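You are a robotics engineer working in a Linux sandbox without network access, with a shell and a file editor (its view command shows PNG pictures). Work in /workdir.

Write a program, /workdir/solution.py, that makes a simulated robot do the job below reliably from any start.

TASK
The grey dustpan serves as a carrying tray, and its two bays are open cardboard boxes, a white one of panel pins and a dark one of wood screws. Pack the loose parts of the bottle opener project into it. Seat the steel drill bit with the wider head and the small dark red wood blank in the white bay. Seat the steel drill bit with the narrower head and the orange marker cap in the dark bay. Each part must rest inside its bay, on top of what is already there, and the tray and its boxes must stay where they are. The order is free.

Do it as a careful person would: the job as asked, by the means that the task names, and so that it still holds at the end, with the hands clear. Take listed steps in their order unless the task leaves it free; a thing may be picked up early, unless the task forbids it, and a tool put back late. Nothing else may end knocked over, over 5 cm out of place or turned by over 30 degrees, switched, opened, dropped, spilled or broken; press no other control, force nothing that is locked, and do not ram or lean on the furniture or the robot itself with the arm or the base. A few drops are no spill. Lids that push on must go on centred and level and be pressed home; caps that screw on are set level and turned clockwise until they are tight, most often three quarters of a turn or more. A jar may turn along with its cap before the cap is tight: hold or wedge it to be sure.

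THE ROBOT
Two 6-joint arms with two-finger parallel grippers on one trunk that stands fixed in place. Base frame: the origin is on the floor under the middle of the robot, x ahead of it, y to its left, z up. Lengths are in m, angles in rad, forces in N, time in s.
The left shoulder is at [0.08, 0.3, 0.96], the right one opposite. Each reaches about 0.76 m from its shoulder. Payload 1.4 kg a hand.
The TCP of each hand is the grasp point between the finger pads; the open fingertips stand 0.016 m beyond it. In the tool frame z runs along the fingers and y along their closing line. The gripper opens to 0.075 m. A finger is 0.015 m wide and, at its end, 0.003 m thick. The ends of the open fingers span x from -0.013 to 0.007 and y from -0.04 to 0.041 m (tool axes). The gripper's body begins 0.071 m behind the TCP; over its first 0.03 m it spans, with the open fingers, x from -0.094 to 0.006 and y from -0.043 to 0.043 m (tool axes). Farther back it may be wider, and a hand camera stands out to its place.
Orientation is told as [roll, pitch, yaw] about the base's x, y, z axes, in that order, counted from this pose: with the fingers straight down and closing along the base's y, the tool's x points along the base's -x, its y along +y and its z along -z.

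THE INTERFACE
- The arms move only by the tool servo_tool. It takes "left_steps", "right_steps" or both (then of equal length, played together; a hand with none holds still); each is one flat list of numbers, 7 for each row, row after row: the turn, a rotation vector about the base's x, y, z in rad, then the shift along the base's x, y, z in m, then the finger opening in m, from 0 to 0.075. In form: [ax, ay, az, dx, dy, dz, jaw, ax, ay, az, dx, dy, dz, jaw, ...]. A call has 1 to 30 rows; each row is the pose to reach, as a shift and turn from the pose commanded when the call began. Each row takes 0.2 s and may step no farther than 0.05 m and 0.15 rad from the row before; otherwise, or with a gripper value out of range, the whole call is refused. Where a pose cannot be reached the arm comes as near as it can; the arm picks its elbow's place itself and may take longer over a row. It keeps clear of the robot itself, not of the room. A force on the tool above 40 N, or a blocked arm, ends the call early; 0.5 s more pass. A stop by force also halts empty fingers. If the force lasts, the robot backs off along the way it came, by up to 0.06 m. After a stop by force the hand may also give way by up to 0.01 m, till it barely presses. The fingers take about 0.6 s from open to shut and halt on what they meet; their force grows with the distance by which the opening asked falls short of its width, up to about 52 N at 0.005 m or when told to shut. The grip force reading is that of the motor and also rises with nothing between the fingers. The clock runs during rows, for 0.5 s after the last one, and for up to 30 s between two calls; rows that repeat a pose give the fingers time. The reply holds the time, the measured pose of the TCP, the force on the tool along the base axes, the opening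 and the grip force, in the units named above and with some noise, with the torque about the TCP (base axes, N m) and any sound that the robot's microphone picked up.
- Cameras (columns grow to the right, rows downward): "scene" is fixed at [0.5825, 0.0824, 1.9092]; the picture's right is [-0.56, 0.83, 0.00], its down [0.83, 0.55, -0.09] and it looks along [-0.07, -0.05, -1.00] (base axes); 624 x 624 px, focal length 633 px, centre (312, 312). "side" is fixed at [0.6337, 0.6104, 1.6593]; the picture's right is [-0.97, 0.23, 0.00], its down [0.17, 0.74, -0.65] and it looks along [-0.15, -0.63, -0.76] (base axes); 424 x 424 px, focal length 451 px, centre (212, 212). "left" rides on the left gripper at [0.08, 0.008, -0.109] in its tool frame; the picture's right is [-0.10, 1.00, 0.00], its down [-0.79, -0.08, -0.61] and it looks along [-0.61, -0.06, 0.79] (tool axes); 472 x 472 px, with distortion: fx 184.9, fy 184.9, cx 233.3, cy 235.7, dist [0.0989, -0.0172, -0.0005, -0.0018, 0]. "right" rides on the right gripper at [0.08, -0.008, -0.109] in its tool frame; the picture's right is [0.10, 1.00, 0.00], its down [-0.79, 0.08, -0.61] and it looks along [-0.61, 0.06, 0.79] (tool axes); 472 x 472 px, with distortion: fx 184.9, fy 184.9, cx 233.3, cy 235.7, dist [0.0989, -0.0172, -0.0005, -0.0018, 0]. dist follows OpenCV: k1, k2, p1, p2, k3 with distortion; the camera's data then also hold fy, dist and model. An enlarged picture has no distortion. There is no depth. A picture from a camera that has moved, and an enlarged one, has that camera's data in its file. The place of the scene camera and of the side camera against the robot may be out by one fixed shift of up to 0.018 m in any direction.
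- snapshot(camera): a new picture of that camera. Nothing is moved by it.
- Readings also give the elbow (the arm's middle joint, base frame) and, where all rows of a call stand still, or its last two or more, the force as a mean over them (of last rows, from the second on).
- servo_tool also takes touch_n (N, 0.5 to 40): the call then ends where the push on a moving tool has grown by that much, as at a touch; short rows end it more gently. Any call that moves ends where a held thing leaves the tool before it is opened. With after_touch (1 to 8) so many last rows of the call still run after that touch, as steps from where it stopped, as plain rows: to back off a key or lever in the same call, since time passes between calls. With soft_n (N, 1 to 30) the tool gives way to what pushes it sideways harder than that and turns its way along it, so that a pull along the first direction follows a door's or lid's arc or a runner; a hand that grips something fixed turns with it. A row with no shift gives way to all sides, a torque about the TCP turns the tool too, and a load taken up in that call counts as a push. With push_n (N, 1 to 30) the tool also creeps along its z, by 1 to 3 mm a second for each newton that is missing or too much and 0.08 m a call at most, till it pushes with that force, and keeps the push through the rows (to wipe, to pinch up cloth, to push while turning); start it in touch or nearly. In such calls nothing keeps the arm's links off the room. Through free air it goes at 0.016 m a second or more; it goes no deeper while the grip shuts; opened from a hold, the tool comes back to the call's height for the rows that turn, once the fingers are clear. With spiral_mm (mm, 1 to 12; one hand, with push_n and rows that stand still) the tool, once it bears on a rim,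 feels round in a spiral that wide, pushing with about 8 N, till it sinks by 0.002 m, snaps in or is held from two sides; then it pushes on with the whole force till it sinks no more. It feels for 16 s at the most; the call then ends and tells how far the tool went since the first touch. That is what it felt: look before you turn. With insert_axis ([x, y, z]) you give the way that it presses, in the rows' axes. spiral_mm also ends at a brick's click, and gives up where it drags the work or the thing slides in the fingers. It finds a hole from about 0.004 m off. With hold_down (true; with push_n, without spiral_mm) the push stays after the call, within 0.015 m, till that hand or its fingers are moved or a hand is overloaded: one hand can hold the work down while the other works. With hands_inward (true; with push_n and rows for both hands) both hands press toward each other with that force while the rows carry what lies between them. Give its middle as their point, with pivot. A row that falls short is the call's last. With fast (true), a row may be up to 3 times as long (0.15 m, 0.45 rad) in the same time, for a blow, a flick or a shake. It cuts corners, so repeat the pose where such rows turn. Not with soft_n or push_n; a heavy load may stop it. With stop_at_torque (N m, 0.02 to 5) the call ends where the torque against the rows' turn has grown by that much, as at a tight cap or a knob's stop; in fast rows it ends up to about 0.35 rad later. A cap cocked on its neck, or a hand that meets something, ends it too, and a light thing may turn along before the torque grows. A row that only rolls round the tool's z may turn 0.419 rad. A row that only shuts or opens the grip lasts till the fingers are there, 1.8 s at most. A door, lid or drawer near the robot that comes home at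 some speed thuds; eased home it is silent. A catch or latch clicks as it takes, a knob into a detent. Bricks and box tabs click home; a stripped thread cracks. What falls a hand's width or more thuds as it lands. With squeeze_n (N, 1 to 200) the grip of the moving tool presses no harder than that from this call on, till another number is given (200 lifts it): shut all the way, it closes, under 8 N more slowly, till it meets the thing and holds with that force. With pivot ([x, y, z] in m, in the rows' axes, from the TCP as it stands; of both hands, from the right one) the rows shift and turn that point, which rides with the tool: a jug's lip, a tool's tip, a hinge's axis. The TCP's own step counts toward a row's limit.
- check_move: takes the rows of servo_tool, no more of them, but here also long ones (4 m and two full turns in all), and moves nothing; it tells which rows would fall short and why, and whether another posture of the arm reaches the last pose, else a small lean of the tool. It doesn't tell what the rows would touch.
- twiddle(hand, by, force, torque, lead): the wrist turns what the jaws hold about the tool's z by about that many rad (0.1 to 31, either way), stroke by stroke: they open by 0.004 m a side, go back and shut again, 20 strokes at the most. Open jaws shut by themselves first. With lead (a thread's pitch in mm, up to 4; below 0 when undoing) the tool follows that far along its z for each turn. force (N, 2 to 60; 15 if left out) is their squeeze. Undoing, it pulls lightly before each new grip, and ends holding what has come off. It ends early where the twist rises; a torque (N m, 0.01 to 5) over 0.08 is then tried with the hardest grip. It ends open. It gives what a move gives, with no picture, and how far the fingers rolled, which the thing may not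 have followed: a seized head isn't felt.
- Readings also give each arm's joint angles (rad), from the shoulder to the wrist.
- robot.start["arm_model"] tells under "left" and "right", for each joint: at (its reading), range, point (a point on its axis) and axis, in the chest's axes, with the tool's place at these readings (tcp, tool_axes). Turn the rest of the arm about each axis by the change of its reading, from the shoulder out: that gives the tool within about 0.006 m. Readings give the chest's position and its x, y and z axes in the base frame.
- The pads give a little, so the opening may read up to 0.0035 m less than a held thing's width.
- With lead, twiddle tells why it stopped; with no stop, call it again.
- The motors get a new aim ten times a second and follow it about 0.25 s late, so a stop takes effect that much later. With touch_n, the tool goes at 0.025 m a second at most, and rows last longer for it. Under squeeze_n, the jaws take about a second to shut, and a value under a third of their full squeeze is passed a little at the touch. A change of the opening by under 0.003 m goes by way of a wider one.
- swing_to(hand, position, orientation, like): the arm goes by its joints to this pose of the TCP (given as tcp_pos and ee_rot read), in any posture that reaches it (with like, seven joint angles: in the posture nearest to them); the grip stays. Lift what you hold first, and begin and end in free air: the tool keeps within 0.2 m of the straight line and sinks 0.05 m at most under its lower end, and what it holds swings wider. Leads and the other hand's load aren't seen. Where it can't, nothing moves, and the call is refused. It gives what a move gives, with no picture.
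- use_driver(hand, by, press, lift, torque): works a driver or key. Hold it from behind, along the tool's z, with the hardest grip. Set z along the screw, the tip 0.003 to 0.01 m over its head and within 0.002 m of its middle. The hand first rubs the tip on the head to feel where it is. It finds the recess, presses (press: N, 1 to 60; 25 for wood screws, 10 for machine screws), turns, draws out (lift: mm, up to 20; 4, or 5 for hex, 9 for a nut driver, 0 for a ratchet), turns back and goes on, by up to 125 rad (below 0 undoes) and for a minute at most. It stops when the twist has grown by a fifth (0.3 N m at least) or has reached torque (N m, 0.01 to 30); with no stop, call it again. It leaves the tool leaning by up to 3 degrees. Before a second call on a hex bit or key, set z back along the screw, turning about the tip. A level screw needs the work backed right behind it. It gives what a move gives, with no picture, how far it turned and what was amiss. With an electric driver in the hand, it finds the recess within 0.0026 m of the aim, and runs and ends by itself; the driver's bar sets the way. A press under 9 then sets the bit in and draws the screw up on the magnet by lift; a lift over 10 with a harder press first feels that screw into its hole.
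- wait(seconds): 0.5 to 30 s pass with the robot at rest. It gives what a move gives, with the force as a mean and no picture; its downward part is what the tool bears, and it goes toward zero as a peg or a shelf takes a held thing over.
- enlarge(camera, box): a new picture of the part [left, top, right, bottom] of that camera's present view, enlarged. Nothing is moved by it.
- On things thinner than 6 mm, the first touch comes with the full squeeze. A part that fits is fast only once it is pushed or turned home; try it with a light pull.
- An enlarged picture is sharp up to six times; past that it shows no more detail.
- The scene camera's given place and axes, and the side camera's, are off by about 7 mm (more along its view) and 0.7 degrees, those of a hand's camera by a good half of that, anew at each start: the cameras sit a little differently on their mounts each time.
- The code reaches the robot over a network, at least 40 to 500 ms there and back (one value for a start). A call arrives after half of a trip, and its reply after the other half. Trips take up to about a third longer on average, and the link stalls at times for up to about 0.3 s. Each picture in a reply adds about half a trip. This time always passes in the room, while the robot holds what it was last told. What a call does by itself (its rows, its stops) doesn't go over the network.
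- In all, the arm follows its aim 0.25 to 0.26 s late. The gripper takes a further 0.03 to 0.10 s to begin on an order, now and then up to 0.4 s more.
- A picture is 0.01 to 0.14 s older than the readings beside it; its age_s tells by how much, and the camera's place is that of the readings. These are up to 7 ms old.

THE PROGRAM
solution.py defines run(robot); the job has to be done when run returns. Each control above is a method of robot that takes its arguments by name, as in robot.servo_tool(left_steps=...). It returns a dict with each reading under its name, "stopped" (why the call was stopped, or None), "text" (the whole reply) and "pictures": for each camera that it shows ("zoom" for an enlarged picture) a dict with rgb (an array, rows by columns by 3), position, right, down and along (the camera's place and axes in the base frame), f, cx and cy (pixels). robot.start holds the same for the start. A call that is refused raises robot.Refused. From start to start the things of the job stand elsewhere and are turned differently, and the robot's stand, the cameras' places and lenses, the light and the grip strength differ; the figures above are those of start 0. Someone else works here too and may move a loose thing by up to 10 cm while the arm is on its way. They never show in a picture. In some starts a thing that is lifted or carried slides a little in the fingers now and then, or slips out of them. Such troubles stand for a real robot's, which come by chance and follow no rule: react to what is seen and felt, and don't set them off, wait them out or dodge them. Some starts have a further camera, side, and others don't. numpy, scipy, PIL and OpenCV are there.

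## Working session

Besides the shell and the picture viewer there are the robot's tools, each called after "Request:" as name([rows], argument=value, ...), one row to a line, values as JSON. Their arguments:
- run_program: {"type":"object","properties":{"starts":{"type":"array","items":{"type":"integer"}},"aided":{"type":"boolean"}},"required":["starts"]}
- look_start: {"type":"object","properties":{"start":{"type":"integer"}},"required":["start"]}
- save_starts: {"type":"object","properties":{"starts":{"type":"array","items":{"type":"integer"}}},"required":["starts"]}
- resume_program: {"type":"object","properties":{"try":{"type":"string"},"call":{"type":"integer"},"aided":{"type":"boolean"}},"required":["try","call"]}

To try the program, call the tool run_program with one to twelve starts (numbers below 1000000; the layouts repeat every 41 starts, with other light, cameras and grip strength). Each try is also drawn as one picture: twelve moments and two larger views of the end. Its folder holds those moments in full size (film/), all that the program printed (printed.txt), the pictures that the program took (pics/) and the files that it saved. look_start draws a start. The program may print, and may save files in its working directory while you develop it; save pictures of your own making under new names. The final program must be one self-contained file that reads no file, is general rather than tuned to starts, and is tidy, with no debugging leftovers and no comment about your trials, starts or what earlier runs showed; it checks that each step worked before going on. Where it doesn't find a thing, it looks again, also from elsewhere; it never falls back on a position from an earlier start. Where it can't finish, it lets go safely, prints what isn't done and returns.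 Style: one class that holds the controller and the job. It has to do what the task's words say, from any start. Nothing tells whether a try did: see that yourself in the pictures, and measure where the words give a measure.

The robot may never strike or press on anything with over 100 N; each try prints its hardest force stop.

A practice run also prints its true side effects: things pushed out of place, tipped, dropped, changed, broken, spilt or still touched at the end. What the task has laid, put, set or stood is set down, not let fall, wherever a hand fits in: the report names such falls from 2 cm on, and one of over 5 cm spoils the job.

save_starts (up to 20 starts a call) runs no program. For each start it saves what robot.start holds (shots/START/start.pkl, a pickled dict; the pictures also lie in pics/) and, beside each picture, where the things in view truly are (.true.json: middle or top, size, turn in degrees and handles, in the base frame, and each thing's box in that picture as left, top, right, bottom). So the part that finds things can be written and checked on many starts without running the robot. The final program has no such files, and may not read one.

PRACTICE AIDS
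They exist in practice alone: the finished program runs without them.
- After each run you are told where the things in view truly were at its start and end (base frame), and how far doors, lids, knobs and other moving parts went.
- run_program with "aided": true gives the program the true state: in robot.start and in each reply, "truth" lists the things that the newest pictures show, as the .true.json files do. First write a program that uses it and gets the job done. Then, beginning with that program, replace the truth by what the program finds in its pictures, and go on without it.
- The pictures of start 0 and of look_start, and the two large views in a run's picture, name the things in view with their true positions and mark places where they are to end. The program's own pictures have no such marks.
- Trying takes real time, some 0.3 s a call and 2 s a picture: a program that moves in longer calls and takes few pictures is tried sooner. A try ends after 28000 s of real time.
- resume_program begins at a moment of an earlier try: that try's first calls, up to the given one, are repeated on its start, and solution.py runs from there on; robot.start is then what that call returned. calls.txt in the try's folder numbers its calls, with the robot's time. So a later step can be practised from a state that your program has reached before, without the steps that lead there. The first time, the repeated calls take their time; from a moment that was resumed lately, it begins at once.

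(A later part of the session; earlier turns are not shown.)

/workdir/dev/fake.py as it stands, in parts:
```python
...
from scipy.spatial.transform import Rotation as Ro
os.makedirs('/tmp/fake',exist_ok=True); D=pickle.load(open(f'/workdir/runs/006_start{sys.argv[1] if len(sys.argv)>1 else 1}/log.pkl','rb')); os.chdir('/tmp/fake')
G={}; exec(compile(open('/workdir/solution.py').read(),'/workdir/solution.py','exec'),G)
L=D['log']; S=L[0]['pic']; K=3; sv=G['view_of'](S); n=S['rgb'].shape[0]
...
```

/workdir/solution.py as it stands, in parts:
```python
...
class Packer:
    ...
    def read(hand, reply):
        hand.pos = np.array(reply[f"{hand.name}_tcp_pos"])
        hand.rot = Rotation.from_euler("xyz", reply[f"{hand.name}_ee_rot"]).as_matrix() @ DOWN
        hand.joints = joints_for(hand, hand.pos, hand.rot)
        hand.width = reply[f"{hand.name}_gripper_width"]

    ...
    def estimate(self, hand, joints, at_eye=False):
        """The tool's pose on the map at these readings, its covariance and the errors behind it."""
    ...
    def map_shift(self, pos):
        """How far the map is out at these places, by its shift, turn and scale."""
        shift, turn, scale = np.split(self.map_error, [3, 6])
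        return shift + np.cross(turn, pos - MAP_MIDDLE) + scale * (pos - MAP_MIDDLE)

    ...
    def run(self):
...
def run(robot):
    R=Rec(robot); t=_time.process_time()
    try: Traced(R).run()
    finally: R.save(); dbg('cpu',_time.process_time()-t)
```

```bash
cd /workdir && cat runs/010_start2/dbg.txt | sed 's/  */ /g'
```

```text
#17 jaw 10.0 9.7 moved [ 0.6 -1.5 -1.6]
#19 jaw 75.0 74.9 moved [0.2 0.1 0. ]
#20 eye True [-5.2 -0.6 6.3]
#21 sight l True 0.88 [-10.8 10. 2.7] [-1.4 -2.2 6. ]
#23 sight l True 0.87 [ 0.6 -1.8 -0.3] [-0.3 0.2 0. ]
#25 sight l True 0.91 [-0.6 -0.9 -0.7] [0.2 0.5 0.1]
#28 jaw 10.0 10.1 moved [ 0.4 0.2 -0.1]
#30 jaw 75.0 74.9 moved [0. 0.1 0. ]
#31 eye True [-3.9 4.3 1.1]
#32 sight r True 0.87 [ 6.2 -3.4 -0.4] [-1. -1. 3.3]
#34 sight r True 0.90 [1.6 1.9 0.2] [0.3 0. 0.1]
#36 sight r True 0.92 [ 0. 1.1 -0.1] [0.3 0.4 0. ]
#37 PLAN wide drill bit [541. 203. 913.] ([0.538, 0.208, 0.912], 99) ('left', 0, '0.4 2.4', 'tilt', 10.0, [0.0, -2.0, -15.0], [-10.0, 5.0, -23.0])
#38 jaw 26.0 26.0 moved [-0.6 -0.2 -1. ]
#40 sight l True 0.88 [-0.3 0.9 -0.1] [0.3 0.1 0.1]
#42 steer 1 [-0.8 -0.2 -3.5] lead 5.0
#43 sight l True 0.86 [0.1 0.1 0.2] [ 0.1 -0. -0. ]
#47 steer 4 [0.2 0.6 1.3] lead 5.0
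#48 jaw 0.0 8.7 moved [0. 0.3 0. ]
#49 sight l True 0.86 [0.1 0.4 0.1] [ 0. -0.1 0. ]
#52 sight l True 0.89 [-2.6 4.9 -1.1] [ 0.3 0.4 -0.6]
#57 steer 2 [ 0.1 0.6 -1.1] lead -3.0
#58 sight l True 0.89 [-0.2 3.1 1.2] [-0.3 0.3 -0.5]
#66 steer 8 [ -2.2 1.2 -14.8] lead 27.0
#69 jaw 16.0 16.0 moved [ -6.7 3.5 -15.1]
#71 sight l True 0.88 [-0.2 1. 0.7] [-0.1 0. -0.3]
#71 placed None ([0.569, 0.044, 0.943], 63)
#74 PLAN wood blank [511. 309. 911.] ([0.507, 0.314, 0.91], 0) ('left', 0, '1.3 5.7', 'tilt', 40.0, [-13.0, -0.0, -10.0], [35.0, -5.0, -6.0])
#75 jaw 37.6 37.8 moved [-0.7 1.1 0.4]
#77 sight l True 0.86 [-1.1 -0.1 1.3] [-0.3 -0.5 -0.1]
#80 steer 2 [0.4 0. 3.2] lead 3.0
#81 sight l True 0.81 [ 0. -0.8 0.1] [-0.1 -0.1 -0.2]
#84 steer 3 [-0.8 0.5 -0.1] lead 4.0
#85 jaw 0.0 21.5 moved [ 0.1 -0.3 0. ]
#86 sight l True 0.83 [-0.1 0.6 -0.2] [-0.1 -0. -0.1]
#89 sight l True 0.86 [-1.8 3.3 -0.9] [-0.3 -0.1 -1.1]
#93 steer 1 [-0.6 0.1 -2.8] lead 4.0
#94 sight l True 0.86 [-1.4 3. 0.3] [-0.5 -0.2 -1. ]
#97 steer 3 [ -1. -0.6 -19.7] lead 28.0
#100 jaw 27.6 27.6 moved [ -0.5 -0.4 -16. ]
#102 sight l True 0.86 [-1.4 1.7 -0.3] [-0.4 0.1 -0.9]
#102 placed None ([0.581, 0.032, 0.927], 20)
#105 PLAN narrow drill bit [ 585. -186. 909.] ([0.583, -0.181, 0.908], 94) ('right', 0, '0.7 9.9', 'tilt', 24.0, [-0.0, 1.0, -15.0], [204.0, -13.0, 23.0])
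#106 jaw 26.0 25.8 moved [-1. -0.1 -0.5]
#108 sight r True 0.87 [-1. -0.5 -1. ] [ 0. -0. 0.2]
#110 steer 1 [-0.6 -0.4 -3.9] lead 6.0
#111 sight r True 0.87 [-0.3 -0.8 -0.1] [0. 0.1 0.1]
#114 steer 3 [-0.6 0.3 -0.3] lead 6.0
#115 jaw 0.0 8.4 moved [-0.1 1.4 -0.5]
#116 sight r True 0.90 [-0.6 1. -0.1] [-0.1 0.1 -0.1]
#119 sight r True 0.92 [-1. 3. -1.4] [-0.4 0.5 -0.2]
#126 steer 4 [-0.5 -0.4 -2.1] lead 4.0
#127 sight r True 0.92 [-0.2 3.2 -0.5] [-0.2 0.1 0.1]
#130 steer 3 [ 0.5 0. -0.4] lead 4.0
#133 jaw 16.0 16.3 moved [0.3 0.1 0. ]
#135 sight r True 0.92 [-0.4 0.3 -0.4] [-0. -0. 0.2]
#135 placed None ([0.568, -0.064, 0.914], 94)
#138 PLAN marker cap [ 474. -211. 908.] ([0.471, -0.206, 0.906], 90) ('right', 0, '1.1 4.1', 'tilt', 16.0, [-6.0, 0.0, -16.0], [6.0, -1.0, -19.0])
#139 jaw 29.6 29.3 moved [-0.7 -0.7 0.1]
#141 sight r True 0.91 [-0.2 -1.6 1.6] [ 0.1 -0.2 -0.1]
#143 steer 1 [-0.5 0.7 -3.6] lead 5.0
#144 sight r True 0.89 [-0.1 -0.8 0.4] [ 0. -0. -0.1]
#151 steer 7 [ 0.9 -0. 1.2] lead 4.0
#152 jaw 0.0 12.7 moved [ 0.4 0. -0.1]
#153 sight r True 0.83 [0.1 1. 0.2] [-0.2 -0.2 0. ]
#156 sight r True 0.93 [-0.4 -1.4 -0.1] [-0.1 0. -0.1]
#162 steer 3 [-0.9 -0.4 -1.5] lead 8.0
#163 sight r True 0.93 [-0.1 -0.7 -0. ] [-0. -0. 0.1]
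#168 steer 5 [ 0.2 -0.4 4.1] lead 1.0
#171 jaw 19.6 19.8 moved [ 0.4 -0.1 1.6]
#173 sight r True 0.93 [-0.9 0.5 -1.1] [0. 0.1 0.3]
#173 placed None ([0.584, -0.067, 0.922], 68)
cpu 37.224748048
```

```bash
cd /workdir && cat > dev/show.py <<'E'
import pickle,sys,cv2,numpy as np,glob
D=pickle.load(open(glob.glob(f'/workdir/runs/*{sys.argv[1]}/rec.pkl')[0],'rb')); n=int(sys.argv[2]); sz=int(sys.argv[3]); ims=[]
for k in map(int,sys.argv[4:]):
    while not D['calls'][k-1][2].get('pictures'): k+=1
    im=cv2.resize(list(D['calls'][k-1][2]['pictures'].values())[0]['rgb'][...,::-1],(sz,sz),interpolation=cv2.INTER_AREA); cv2.putText(im,str(k),(4,16),0,.5,(0,255,0)); ims.append(im)
while len(ims)%n: ims.append(ims[0]*0)
cv2.imwrite('/workdir/dev/t.png',np.vstack([np.hstack(ims[i:i+n]) for i in range(0,len(ims),n)]))
E
python3 dev/show.py 010_start2 5 340 53 54 67 68 74 90 91 98 99 105 120 121 131 132 138 157 158 169 170 176
```

```text
(no output)
```

View /workdir/dev/t.png

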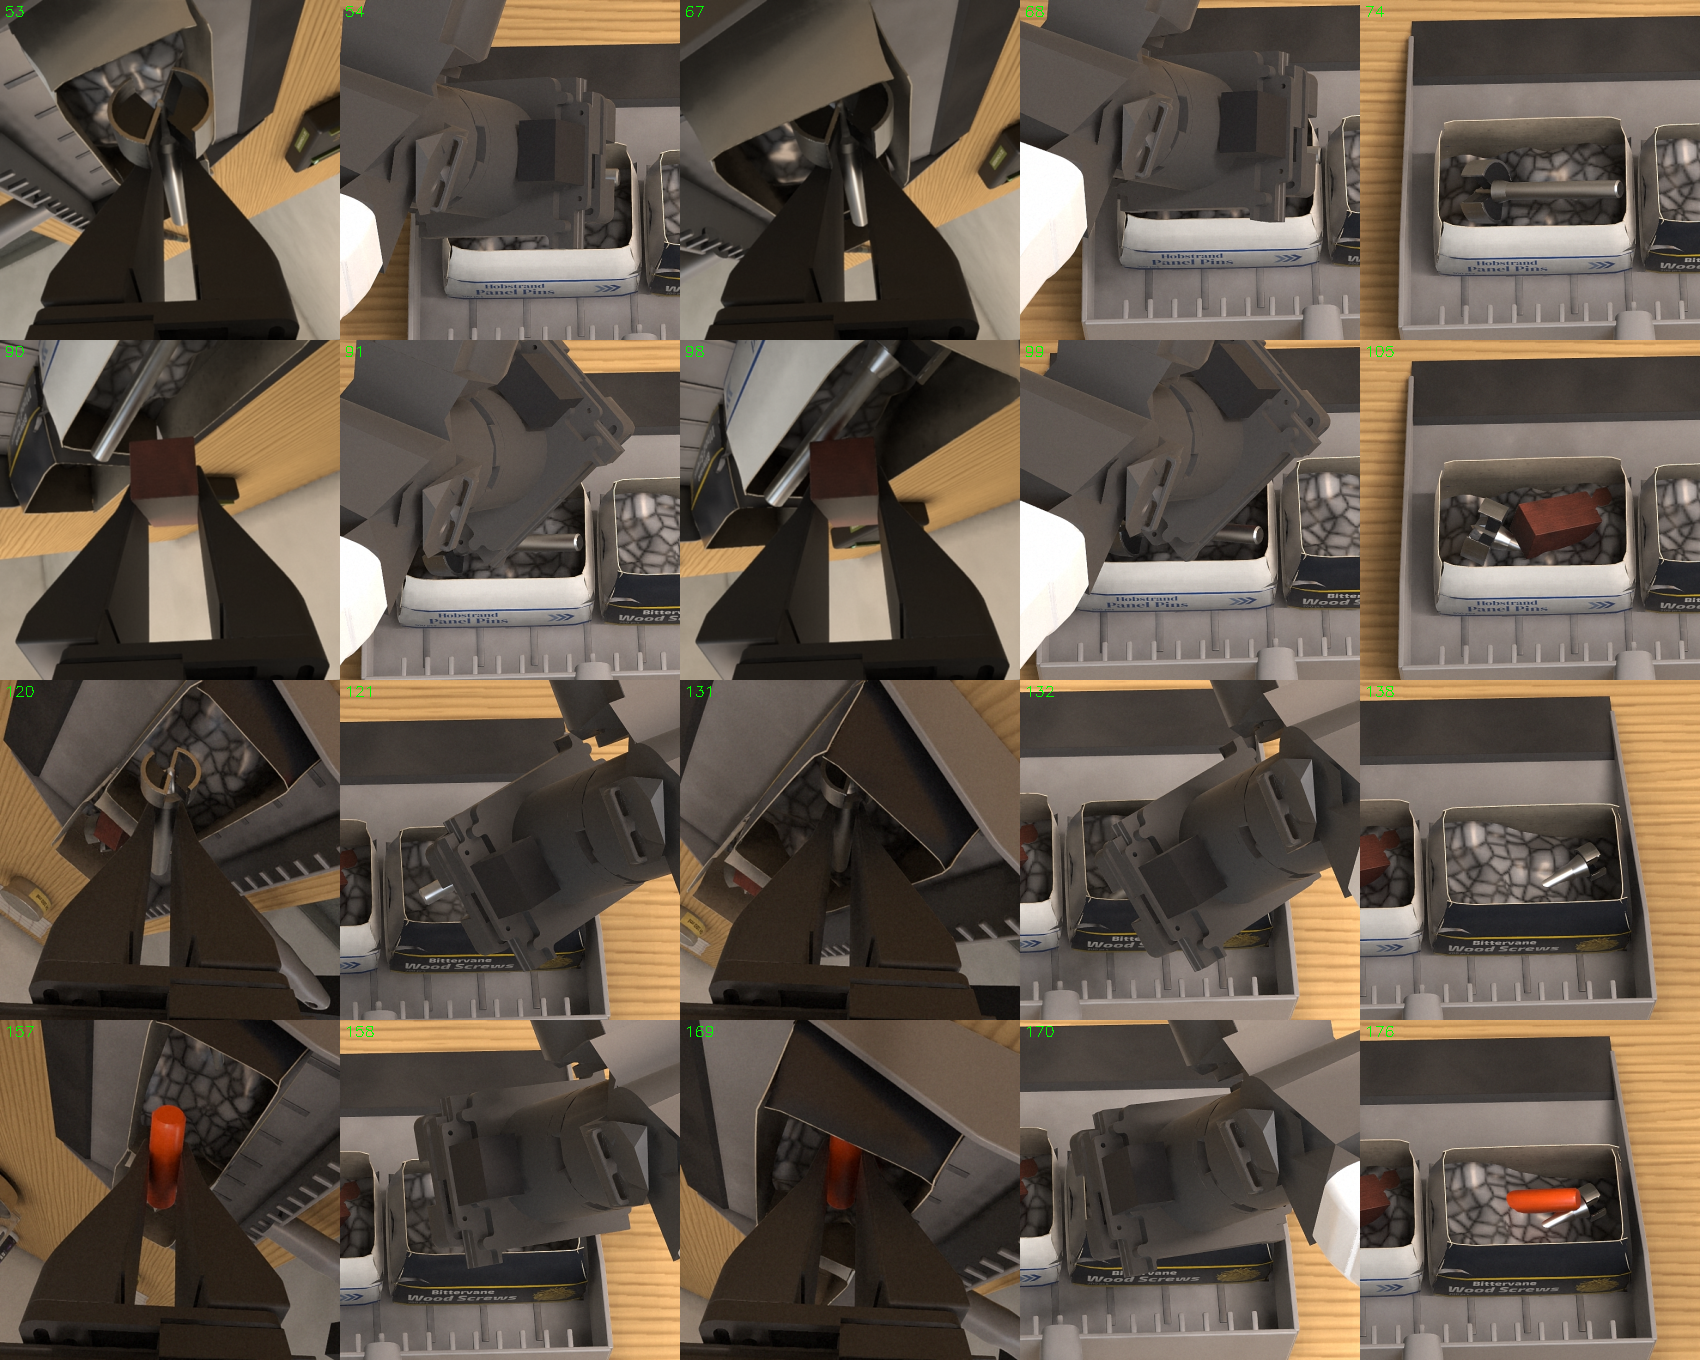

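```bash
cd /workdir && cat > dev/replay.py <<'E'
# replays a recorded try through that try's own program; hook(p, k, name, kw, reply) is called before each reply is returned
import pickle,sys,os,glob,numpy as np
def replay(tag,hook,src=None):
    d=glob.glob(f'/workdir/runs/*{tag}')[0]; D=pickle.load(open(d+'/rec.pkl','rb')); os.makedirs('/tmp/fake',exist_ok=True); os.chdir('/tmp/fake')
    G={}; exec(compile(open(src or d+'/solution.py').read(),src or d+'/solution.py','exec'),G)
    class End(BaseException): pass
    class R:
        start=D['start']; k=0
        class Refused(Exception): pass
        def __getattr__(s,n):
            def f(**kw):
                if s.k>=len(D['calls']): raise End
                c=D['calls'][s.k]; s.k+=1
                if c[0]!=n: print('diverged at',s.k); raise End
                if hook(G,P,s.k,*c): raise End
                return c[2]
            return f
    P=G['Traced'](G['Rec'](R()))
    try: P.run()
    except End: pass
    os.chdir('/workdir'); return G,P,D
E
cat > dev/t7.py <<'E'
from replay import *
def hook(G,p,k,n,kw,r):
    mm=G['mm']; T={t['name']:t for t in r.get('truth') or []}
    for h in p.hands:
        if h.load and G['NAMES'][h.load.name[:4]] in T:
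            t=T[G['NAMES'][h.load.name[:4]]]; e=p.estimate(h,h.joints); c=e.pos+e.rot@h.load.grip[0]
            print(k,h.load.name[:4],'est-true',mm(c-p.map_shift(c)-t['centre']),'true',t['centre'],t['tilt'],'read-true',mm(h.pos+h.rot@h.load.grip[0]-t['centre']),'sd',mm(np.sqrt(np.diag(p.sightings[-1].noise))))
    if k in (37,170): print({n:(mm(b.pos-p.map_shift(b.pos)),mm(b.half)) for n,b in p.bays.items()},mm(p.map_error),[mm(h.bias,0) for h in p.hands])
replay(sys.argv[1],hook)
E
python3 dev/t7.py 010_start2
```

```text
{'dark': (array([576.4, -65.7, 955.8]), array([46., 29.])), 'white': (array([578.4,  46.8, 955.7]), array([49.8, 32. ]))} [-16.7  11.8  -0.4   0.5  -3.1  14.8  -4.6] [array([  2.,  -2.,  -1., -21.,  -0.,  90.]), array([ -1.,   1.,  -0., -13.,   0.,  51.])]
50 wide est-true [  5.7  -2.  -34. ] true [0.535, 0.205, 0.947] 95 read-true [  1.9   0.6 -35.6] sd [0.5 0.7 0.5 3.4 3.3 3.7]
51 wide est-true [-28.7 150.3 -38.3] true [0.569, 0.053, 0.987] 81 read-true [-32.4 152.9 -40.2] sd [0.5 0.7 0.5 3.4 3.3 3.7]
52 wide est-true [ 6.1 -2.1  2.2] true [0.569, 0.053, 0.987] 81 read-true [ 5.  -1.3 -0.7] sd [0.5 0.7 0.5 3.4 3.3 3.7]
53 wide est-true [3.4 0.5 1.4] true [0.569, 0.053, 0.987] 81 read-true [ 5.  -1.3 -0.7] sd [0.5 0.9 0.6 3.7 3.5 3.9]
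54 wide est-true [3.4 0.5 1.4] true [0.569, 0.053, 0.987] 81 read-true [ 5.  -1.3 -0.7] sd [0.5 0.9 0.6 3.7 3.5 3.9]
55 wide est-true [ 0.4  3.5 -3.6] true [0.572, 0.05, 0.992] 81 read-true [ 2.   1.7 -5.7] sd [0.5 0.9 0.6 3.7 3.5 3.9]
56 wide est-true [-0.8  3.9  4.9] true [0.576, 0.046, 0.988] 80 read-true [0.9 2.  2.8] sd [0.5 0.9 0.6 3.7 3.5 3.9]
57 wide est-true [3.1 1.4 5.6] true [0.576, 0.045, 0.984] 80 read-true [ 4.8 -0.5  3.5] sd [0.5 0.9 0.6 3.7 3.5 3.9]
58 wide est-true [ 3.  -0.2  1.5] true [0.576, 0.045, 0.984] 80 read-true [ 4.7 -2.1 -0.6] sd [0.5 0.9 0.6 3.7 3.5 3.9]
59 wide est-true [ 4.9  2.1 13.1] true [0.574, 0.044, 0.973] 81 read-true [ 6.7 -1.1 10.4] sd [0.5 1.  0.7 3.6 3.5 4. ]
60 wide est-true [ 0.5  2.8 13.6] true [0.577, 0.043, 0.962] 81 read-true [ 2.3 -0.4 10.8] sd [0.5 1.  0.7 3.6 3.5 4. ]
61 wide est-true [3.  2.3 7. ] true [0.577, 0.042, 0.957] 81 read-true [ 4.8 -0.9  4.2] sd [0.5 1.  0.7 3.6 3.5 4. ]
62 wide est-true [2.  2.5 1.4] true [0.578, 0.041, 0.957] 81 read-true [ 3.7 -0.7 -1.4] sd [0.5 1.  0.7 3.6 3.5 4. ]
63 wide est-true [3.4 1.8 1.7] true [0.578, 0.041, 0.956] 80 read-true [ 5.1 -1.4 -1.1] sd [0.5 1.  0.7 3.6 3.5 4. ]
64 wide est-true [3.7 2.5 1.5] true [0.578, 0.041, 0.956] 80 read-true [ 5.4 -0.7 -1.3] sd [0.5 1.  0.7 3.6 3.5 4. ]
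65 wide est-true [3.6 2.7 1.4] true [0.578, 0.041, 0.956] 80 read-true [ 5.3 -0.5 -1.4] sd [0.5 1.  0.7 3.6 3.5 4. ]
66 wide est-true [3.3 2.8 1.7] true [0.578, 0.041, 0.956] 80 read-true [ 5.  -0.4 -1.1] sd [0.5 1.  0.7 3.6 3.5 4. ]
67 wide est-true [3.1 3.1 0.9] true [0.578, 0.041, 0.956] 80 read-true [ 4.8 -0.1 -1.9] sd [0.5 1.  0.7 3.6 3.5 4. ]
68 wide est-true [3.1 3.1 0.9] true [0.578, 0.041, 0.956] 80 read-true [ 4.8 -0.1 -1.9] sd [0.5 1.  0.7 3.6 3.5 4. ]
69 wide est-true [ 7.1  1.1 13.9] true [0.574, 0.043, 0.943] 63 read-true [ 8.8 -2.1 11.1] sd [0.5 1.  0.7 3.6 3.5 4. ]
87 wood est-true [  2.5  -4.7 -34.6] true [0.511, 0.313, 0.945] 4 read-true [ -5.   -1.3 -37.8] sd [0.5 0.7 0.5 3.3 3.3 3.8]
88 wood est-true [-57.2 271.7 -47.7] true [0.573, 0.037, 0.993] 9 read-true [-64.5 275.  -51.6] sd [0.5 0.7 0.5 3.3 3.3 3.8]
89 wood est-true [ 5.1 -2.2  1.2] true [0.573, 0.037, 0.993] 9 read-true [ 5.7 -0.4 -2.4] sd [0.5 0.7 0.5 3.3 3.3 3.8]
90 wood est-true [ 3.7 -0.9  0.6] true [0.573, 0.036, 0.993] 9 read-true [ 5.7  0.6 -2.4] sd [1.2 1.3 1.6 5.  5.9 7.3]
91 wood est-true [ 3.7 -0.9  0.6] true [0.573, 0.036, 0.993] 9 read-true [ 5.7  0.6 -2.4] sd [1.2 1.3 1.6 5.  5.9 7.3]
92 wood est-true [0.7 1.1 6.6] true [0.576, 0.034, 0.987] 8 read-true [2.7 2.6 3.6] sd [1.2 1.3 1.6 5.  5.9 7.3]
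93 wood est-true [ 2.7  1.5 10.6] true [0.576, 0.031, 0.977] 8 read-true [4.6 3.  7.6] sd [1.2 1.3 1.6 5.  5.9 7.3]
94 wood est-true [ 3.6 -1.   1.1] true [0.576, 0.031, 0.977] 8 read-true [ 5.4  0.5 -1.9] sd [1.2 1.3 1.6 5.  5.9 7.3]
95 wood est-true [ 1.2 -0.4  9.3] true [0.578, 0.031, 0.969] 8 read-true [3.4 0.5 6.1] sd [1.1 1.1 1.4 4.6 5.3 6.7]
96 wood est-true [ 3.2 -1.3  3.4] true [0.577, 0.031, 0.966] 8 read-true [ 5.4 -0.4  0.3] sd [1.1 1.1 1.4 4.6 5.3 6.7]
97 wood est-true [ 2.2 -1.2  0.6] true [0.577, 0.031, 0.966] 8 read-true [ 4.3 -0.2 -2.6] sd [1.1 1.1 1.4 4.6 5.3 6.7]
98 wood est-true [ 2.9 -0.6 -0. ] true [0.577, 0.031, 0.966] 8 read-true [ 5.   0.4 -3.2] sd [1.1 1.1 1.4 4.6 5.3 6.7]
99 wood est-true [ 2.9 -0.6 -0. ] true [0.577, 0.031, 0.966] 8 read-true [ 5.   0.4 -3.2] sd [1.1 1.1 1.4 4.6 5.3 6.7]
100 wood est-true [-1.1 -1.6 39. ] true [0.581, 0.032, 0.927] 20 read-true [ 1.  -0.6 35.8] sd [1.1 1.1 1.4 4.6 5.3 6.7]
117 narr est-true [  2.6  -6.  -29.9] true [0.584, -0.178, 0.939] 91 read-true [ -1.5   1.8 -32.5] sd [0.6 0.7 0.6 3.4 3.9 4. ]
118 narr est-true [  19.8 -119.5  -45.1] true [0.566, -0.065, 0.986] 102 read-true [  15.9 -111.6  -47.9] sd [0.6 0.7 0.6 3.4 3.9 4. ]
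119 narr est-true [ 7.1 -8.8  2.9] true [0.566, -0.065, 0.986] 102 read-true [ 0.4 -6.1 -1.5] sd [0.6 0.7 0.6 3.4 3.9 4. ]
120 narr est-true [ 5.9 -6.   1. ] true [0.566, -0.065, 0.986] 102 read-true [ 0.4 -6.1 -1.5] sd [0.6 0.8 0.5 4.4 3.5 3.4]
121 narr est-true [ 5.9 -6.   1. ] true [0.566, -0.065, 0.986] 102 read-true [ 0.4 -6.1 -1.5] sd [0.6 0.8 0.5 4.4 3.5 3.4]
122 narr est-true [ 5.9 -7.   7. ] true [0.566, -0.064, 0.98] 101 read-true [ 0.4 -7.1  4.5] sd [0.6 0.8 0.5 4.4 3.5 3.4]
123 narr est-true [ 3.2 -8.7  3.7] true [0.569, -0.062, 0.977] 101 read-true [-2.2 -8.8  1.2] sd [0.6 0.8 0.5 4.4 3.5 3.4]
124 narr est-true [ 7.3 -7.2  1.3] true [0.569, -0.062, 0.977] 101 read-true [ 1.9 -7.2 -1.4] sd [0.6 0.8 0.5 4.4 3.5 3.4]
125 narr est-true [ 4.8 -7.9  1.7] true [0.571, -0.061, 0.976] 101 read-true [-0.6 -7.9 -0.9] sd [0.6 0.8 0.5 4.4 3.5 3.4]
126 narr est-true [ 7.9 -6.5  2.2] true [0.57, -0.062, 0.975] 101 read-true [ 2.5 -6.5 -0.4] sd [0.6 0.8 0.5 4.4 3.5 3.4]
127 narr est-true [ 6.3 -6.5  1.1] true [0.57, -0.062, 0.975] 101 read-true [ 0.9 -6.6 -1.4] sd [0.6 0.8 0.5 4.4 3.5 3.4]
128 narr est-true [ 9.1 -3.9 15.7] true [0.567, -0.063, 0.96] 101 read-true [ 3.9 -5.6 13.6] sd [0.5 0.8 0.5 4.1 3.4 3.3]
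129 narr est-true [ 5.6 -7.   8.4] true [0.568, -0.062, 0.952] 101 read-true [ 0.2 -8.7  6.5] sd [0.5 0.8 0.5 4.1 3.4 3.3]
130 narr est-true [ 7.1 -4.8 13.5] true [0.568, -0.063, 0.939] 101 read-true [ 1.8 -6.5 11.6] sd [0.5 0.8 0.5 4.1 3.4 3.3]
131 narr est-true [ 6.5 -6.2  0.7] true [0.568, -0.063, 0.939] 101 read-true [ 1.1 -7.9 -1.1] sd [0.5 0.8 0.5 4.1 3.4 3.3]
132 narr est-true [ 6.5 -6.2  0.7] true [0.568, -0.063, 0.939] 101 read-true [ 1.1 -7.9 -1.1] sd [0.5 0.8 0.5 4.1 3.4 3.3]
133 narr est-true [ 6.5 -5.2 25.7] true [0.568, -0.064, 0.914] 94 read-true [ 1.1 -6.9 23.9] sd [0.5 0.8 0.5 4.1 3.4 3.3]
154 mark est-true [ -1.7  -7.1 -39.1] true [0.475, -0.204, 0.947] 91 read-true [ -8.5  -5.8 -40.7] sd [0.5 0.7 0.6 3.9 3.6 3.3]
155 mark est-true [ -89.8 -133.7  -44.3] true [0.569, -0.075, 0.992] 95 read-true [ -96.5 -132.2  -46.7] sd [0.5 0.7 0.6 3.9 3.6 3.3]
156 mark est-true [ 5.  -2.9 -0.5] true [0.569, -0.075, 0.992] 95 read-true [-1.4 -3.1 -3.3] sd [0.5 0.7 0.6 3.9 3.6 3.3]
157 mark est-true [ 4.7 -3.7 -0.5] true [0.569, -0.075, 0.992] 95 read-true [-1.4 -3.1 -3.3] sd [0.6 0.9 0.6 3.8 3.4 3.7]
158 mark est-true [ 4.7 -3.7 -0.5] true [0.569, -0.075, 0.992] 95 read-true [-1.4 -3.1 -3.3] sd [0.6 0.9 0.6 3.8 3.4 3.7]
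159 mark est-true [ 2.7 -5.7  2.5] true [0.571, -0.073, 0.989] 95 read-true [-3.4 -5.1 -0.3] sd [0.6 0.9 0.6 3.8 3.4 3.7]
160 mark est-true [ 2.9 -6.8  2.9] true [0.573, -0.071, 0.986] 95 read-true [-3.2 -6.2  0.1] sd [0.6 0.9 0.6 3.8 3.4 3.7]
161 mark est-true [ 3.5 -4.8 10.3] true [0.574, -0.07, 0.976] 94 read-true [-2.7 -4.2  7.5] sd [0.6 0.9 0.6 3.8 3.4 3.7]
162 mark est-true [ 4.5 -4.6  3.2] true [0.574, -0.07, 0.973] 94 read-true [-1.7 -4.   0.5] sd [0.6 0.9 0.6 3.8 3.4 3.7]
163 mark est-true [ 4.  -4.7 -0.1] true [0.574, -0.07, 0.973] 94 read-true [-2.2 -4.1 -2.8] sd [0.6 0.9 0.6 3.8 3.4 3.7]
164 mark est-true [ 7.  -2.9 16.8] true [0.571, -0.072, 0.956] 94 read-true [ 0.8 -2.1 14.2] sd [0.5 0.9 0.6 3.6 3.3 3.6]
165 mark est-true [ 4.  -5.  10.1] true [0.571, -0.071, 0.946] 94 read-true [-2.4 -4.3  7.7] sd [0.5 0.9 0.6 3.6 3.3 3.6]
166 mark est-true [ 3.2 -6.2  7.9] true [0.572, -0.069, 0.938] 93 read-true [-3.2 -5.6  5.6] sd [0.5 0.9 0.6 3.6 3.3 3.6]
167 mark est-true [ 4.5 -4.   2.7] true [0.572, -0.07, 0.936] 93 read-true [-1.9 -3.4  0.4] sd [0.5 0.9 0.6 3.6 3.3 3.6]
168 mark est-true [ 4.4 -3.8  1.4] true [0.572, -0.07, 0.935] 93 read-true [-2.  -3.2 -0.8] sd [0.5 0.9 0.6 3.6 3.3 3.6]
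169 mark est-true [ 4.1 -5.   0.6] true [0.572, -0.07, 0.935] 93 read-true [-2.3 -4.3 -1.6] sd [0.5 0.9 0.6 3.6 3.3 3.6]
170 mark est-true [ 4.1 -5.   0.6] true [0.572, -0.07, 0.935] 93 read-true [-2.3 -4.3 -1.6] sd [0.5 0.9 0.6 3.6 3.3 3.6]
{'dark': (array([576.6, -68.7, 955.9]), array([46., 29.])), 'white': (array([578.4,  44.5, 955.6]), array([49.8, 32. ]))} [-17.   14.4   0.1   2.   -4.6  12.  -11.6] [array([  2.,   0.,   1., -20.,  -2.,  93.]), array([-6.,  1., -3., -8., -4., 59.])]
171 mark est-true [-7.9 -8.  13.6] true [0.584, -0.067, 0.922] 68 read-true [-14.3  -7.3  11.4] sd [0.5 0.9 0.6 3.6 3.3 3.6]
```

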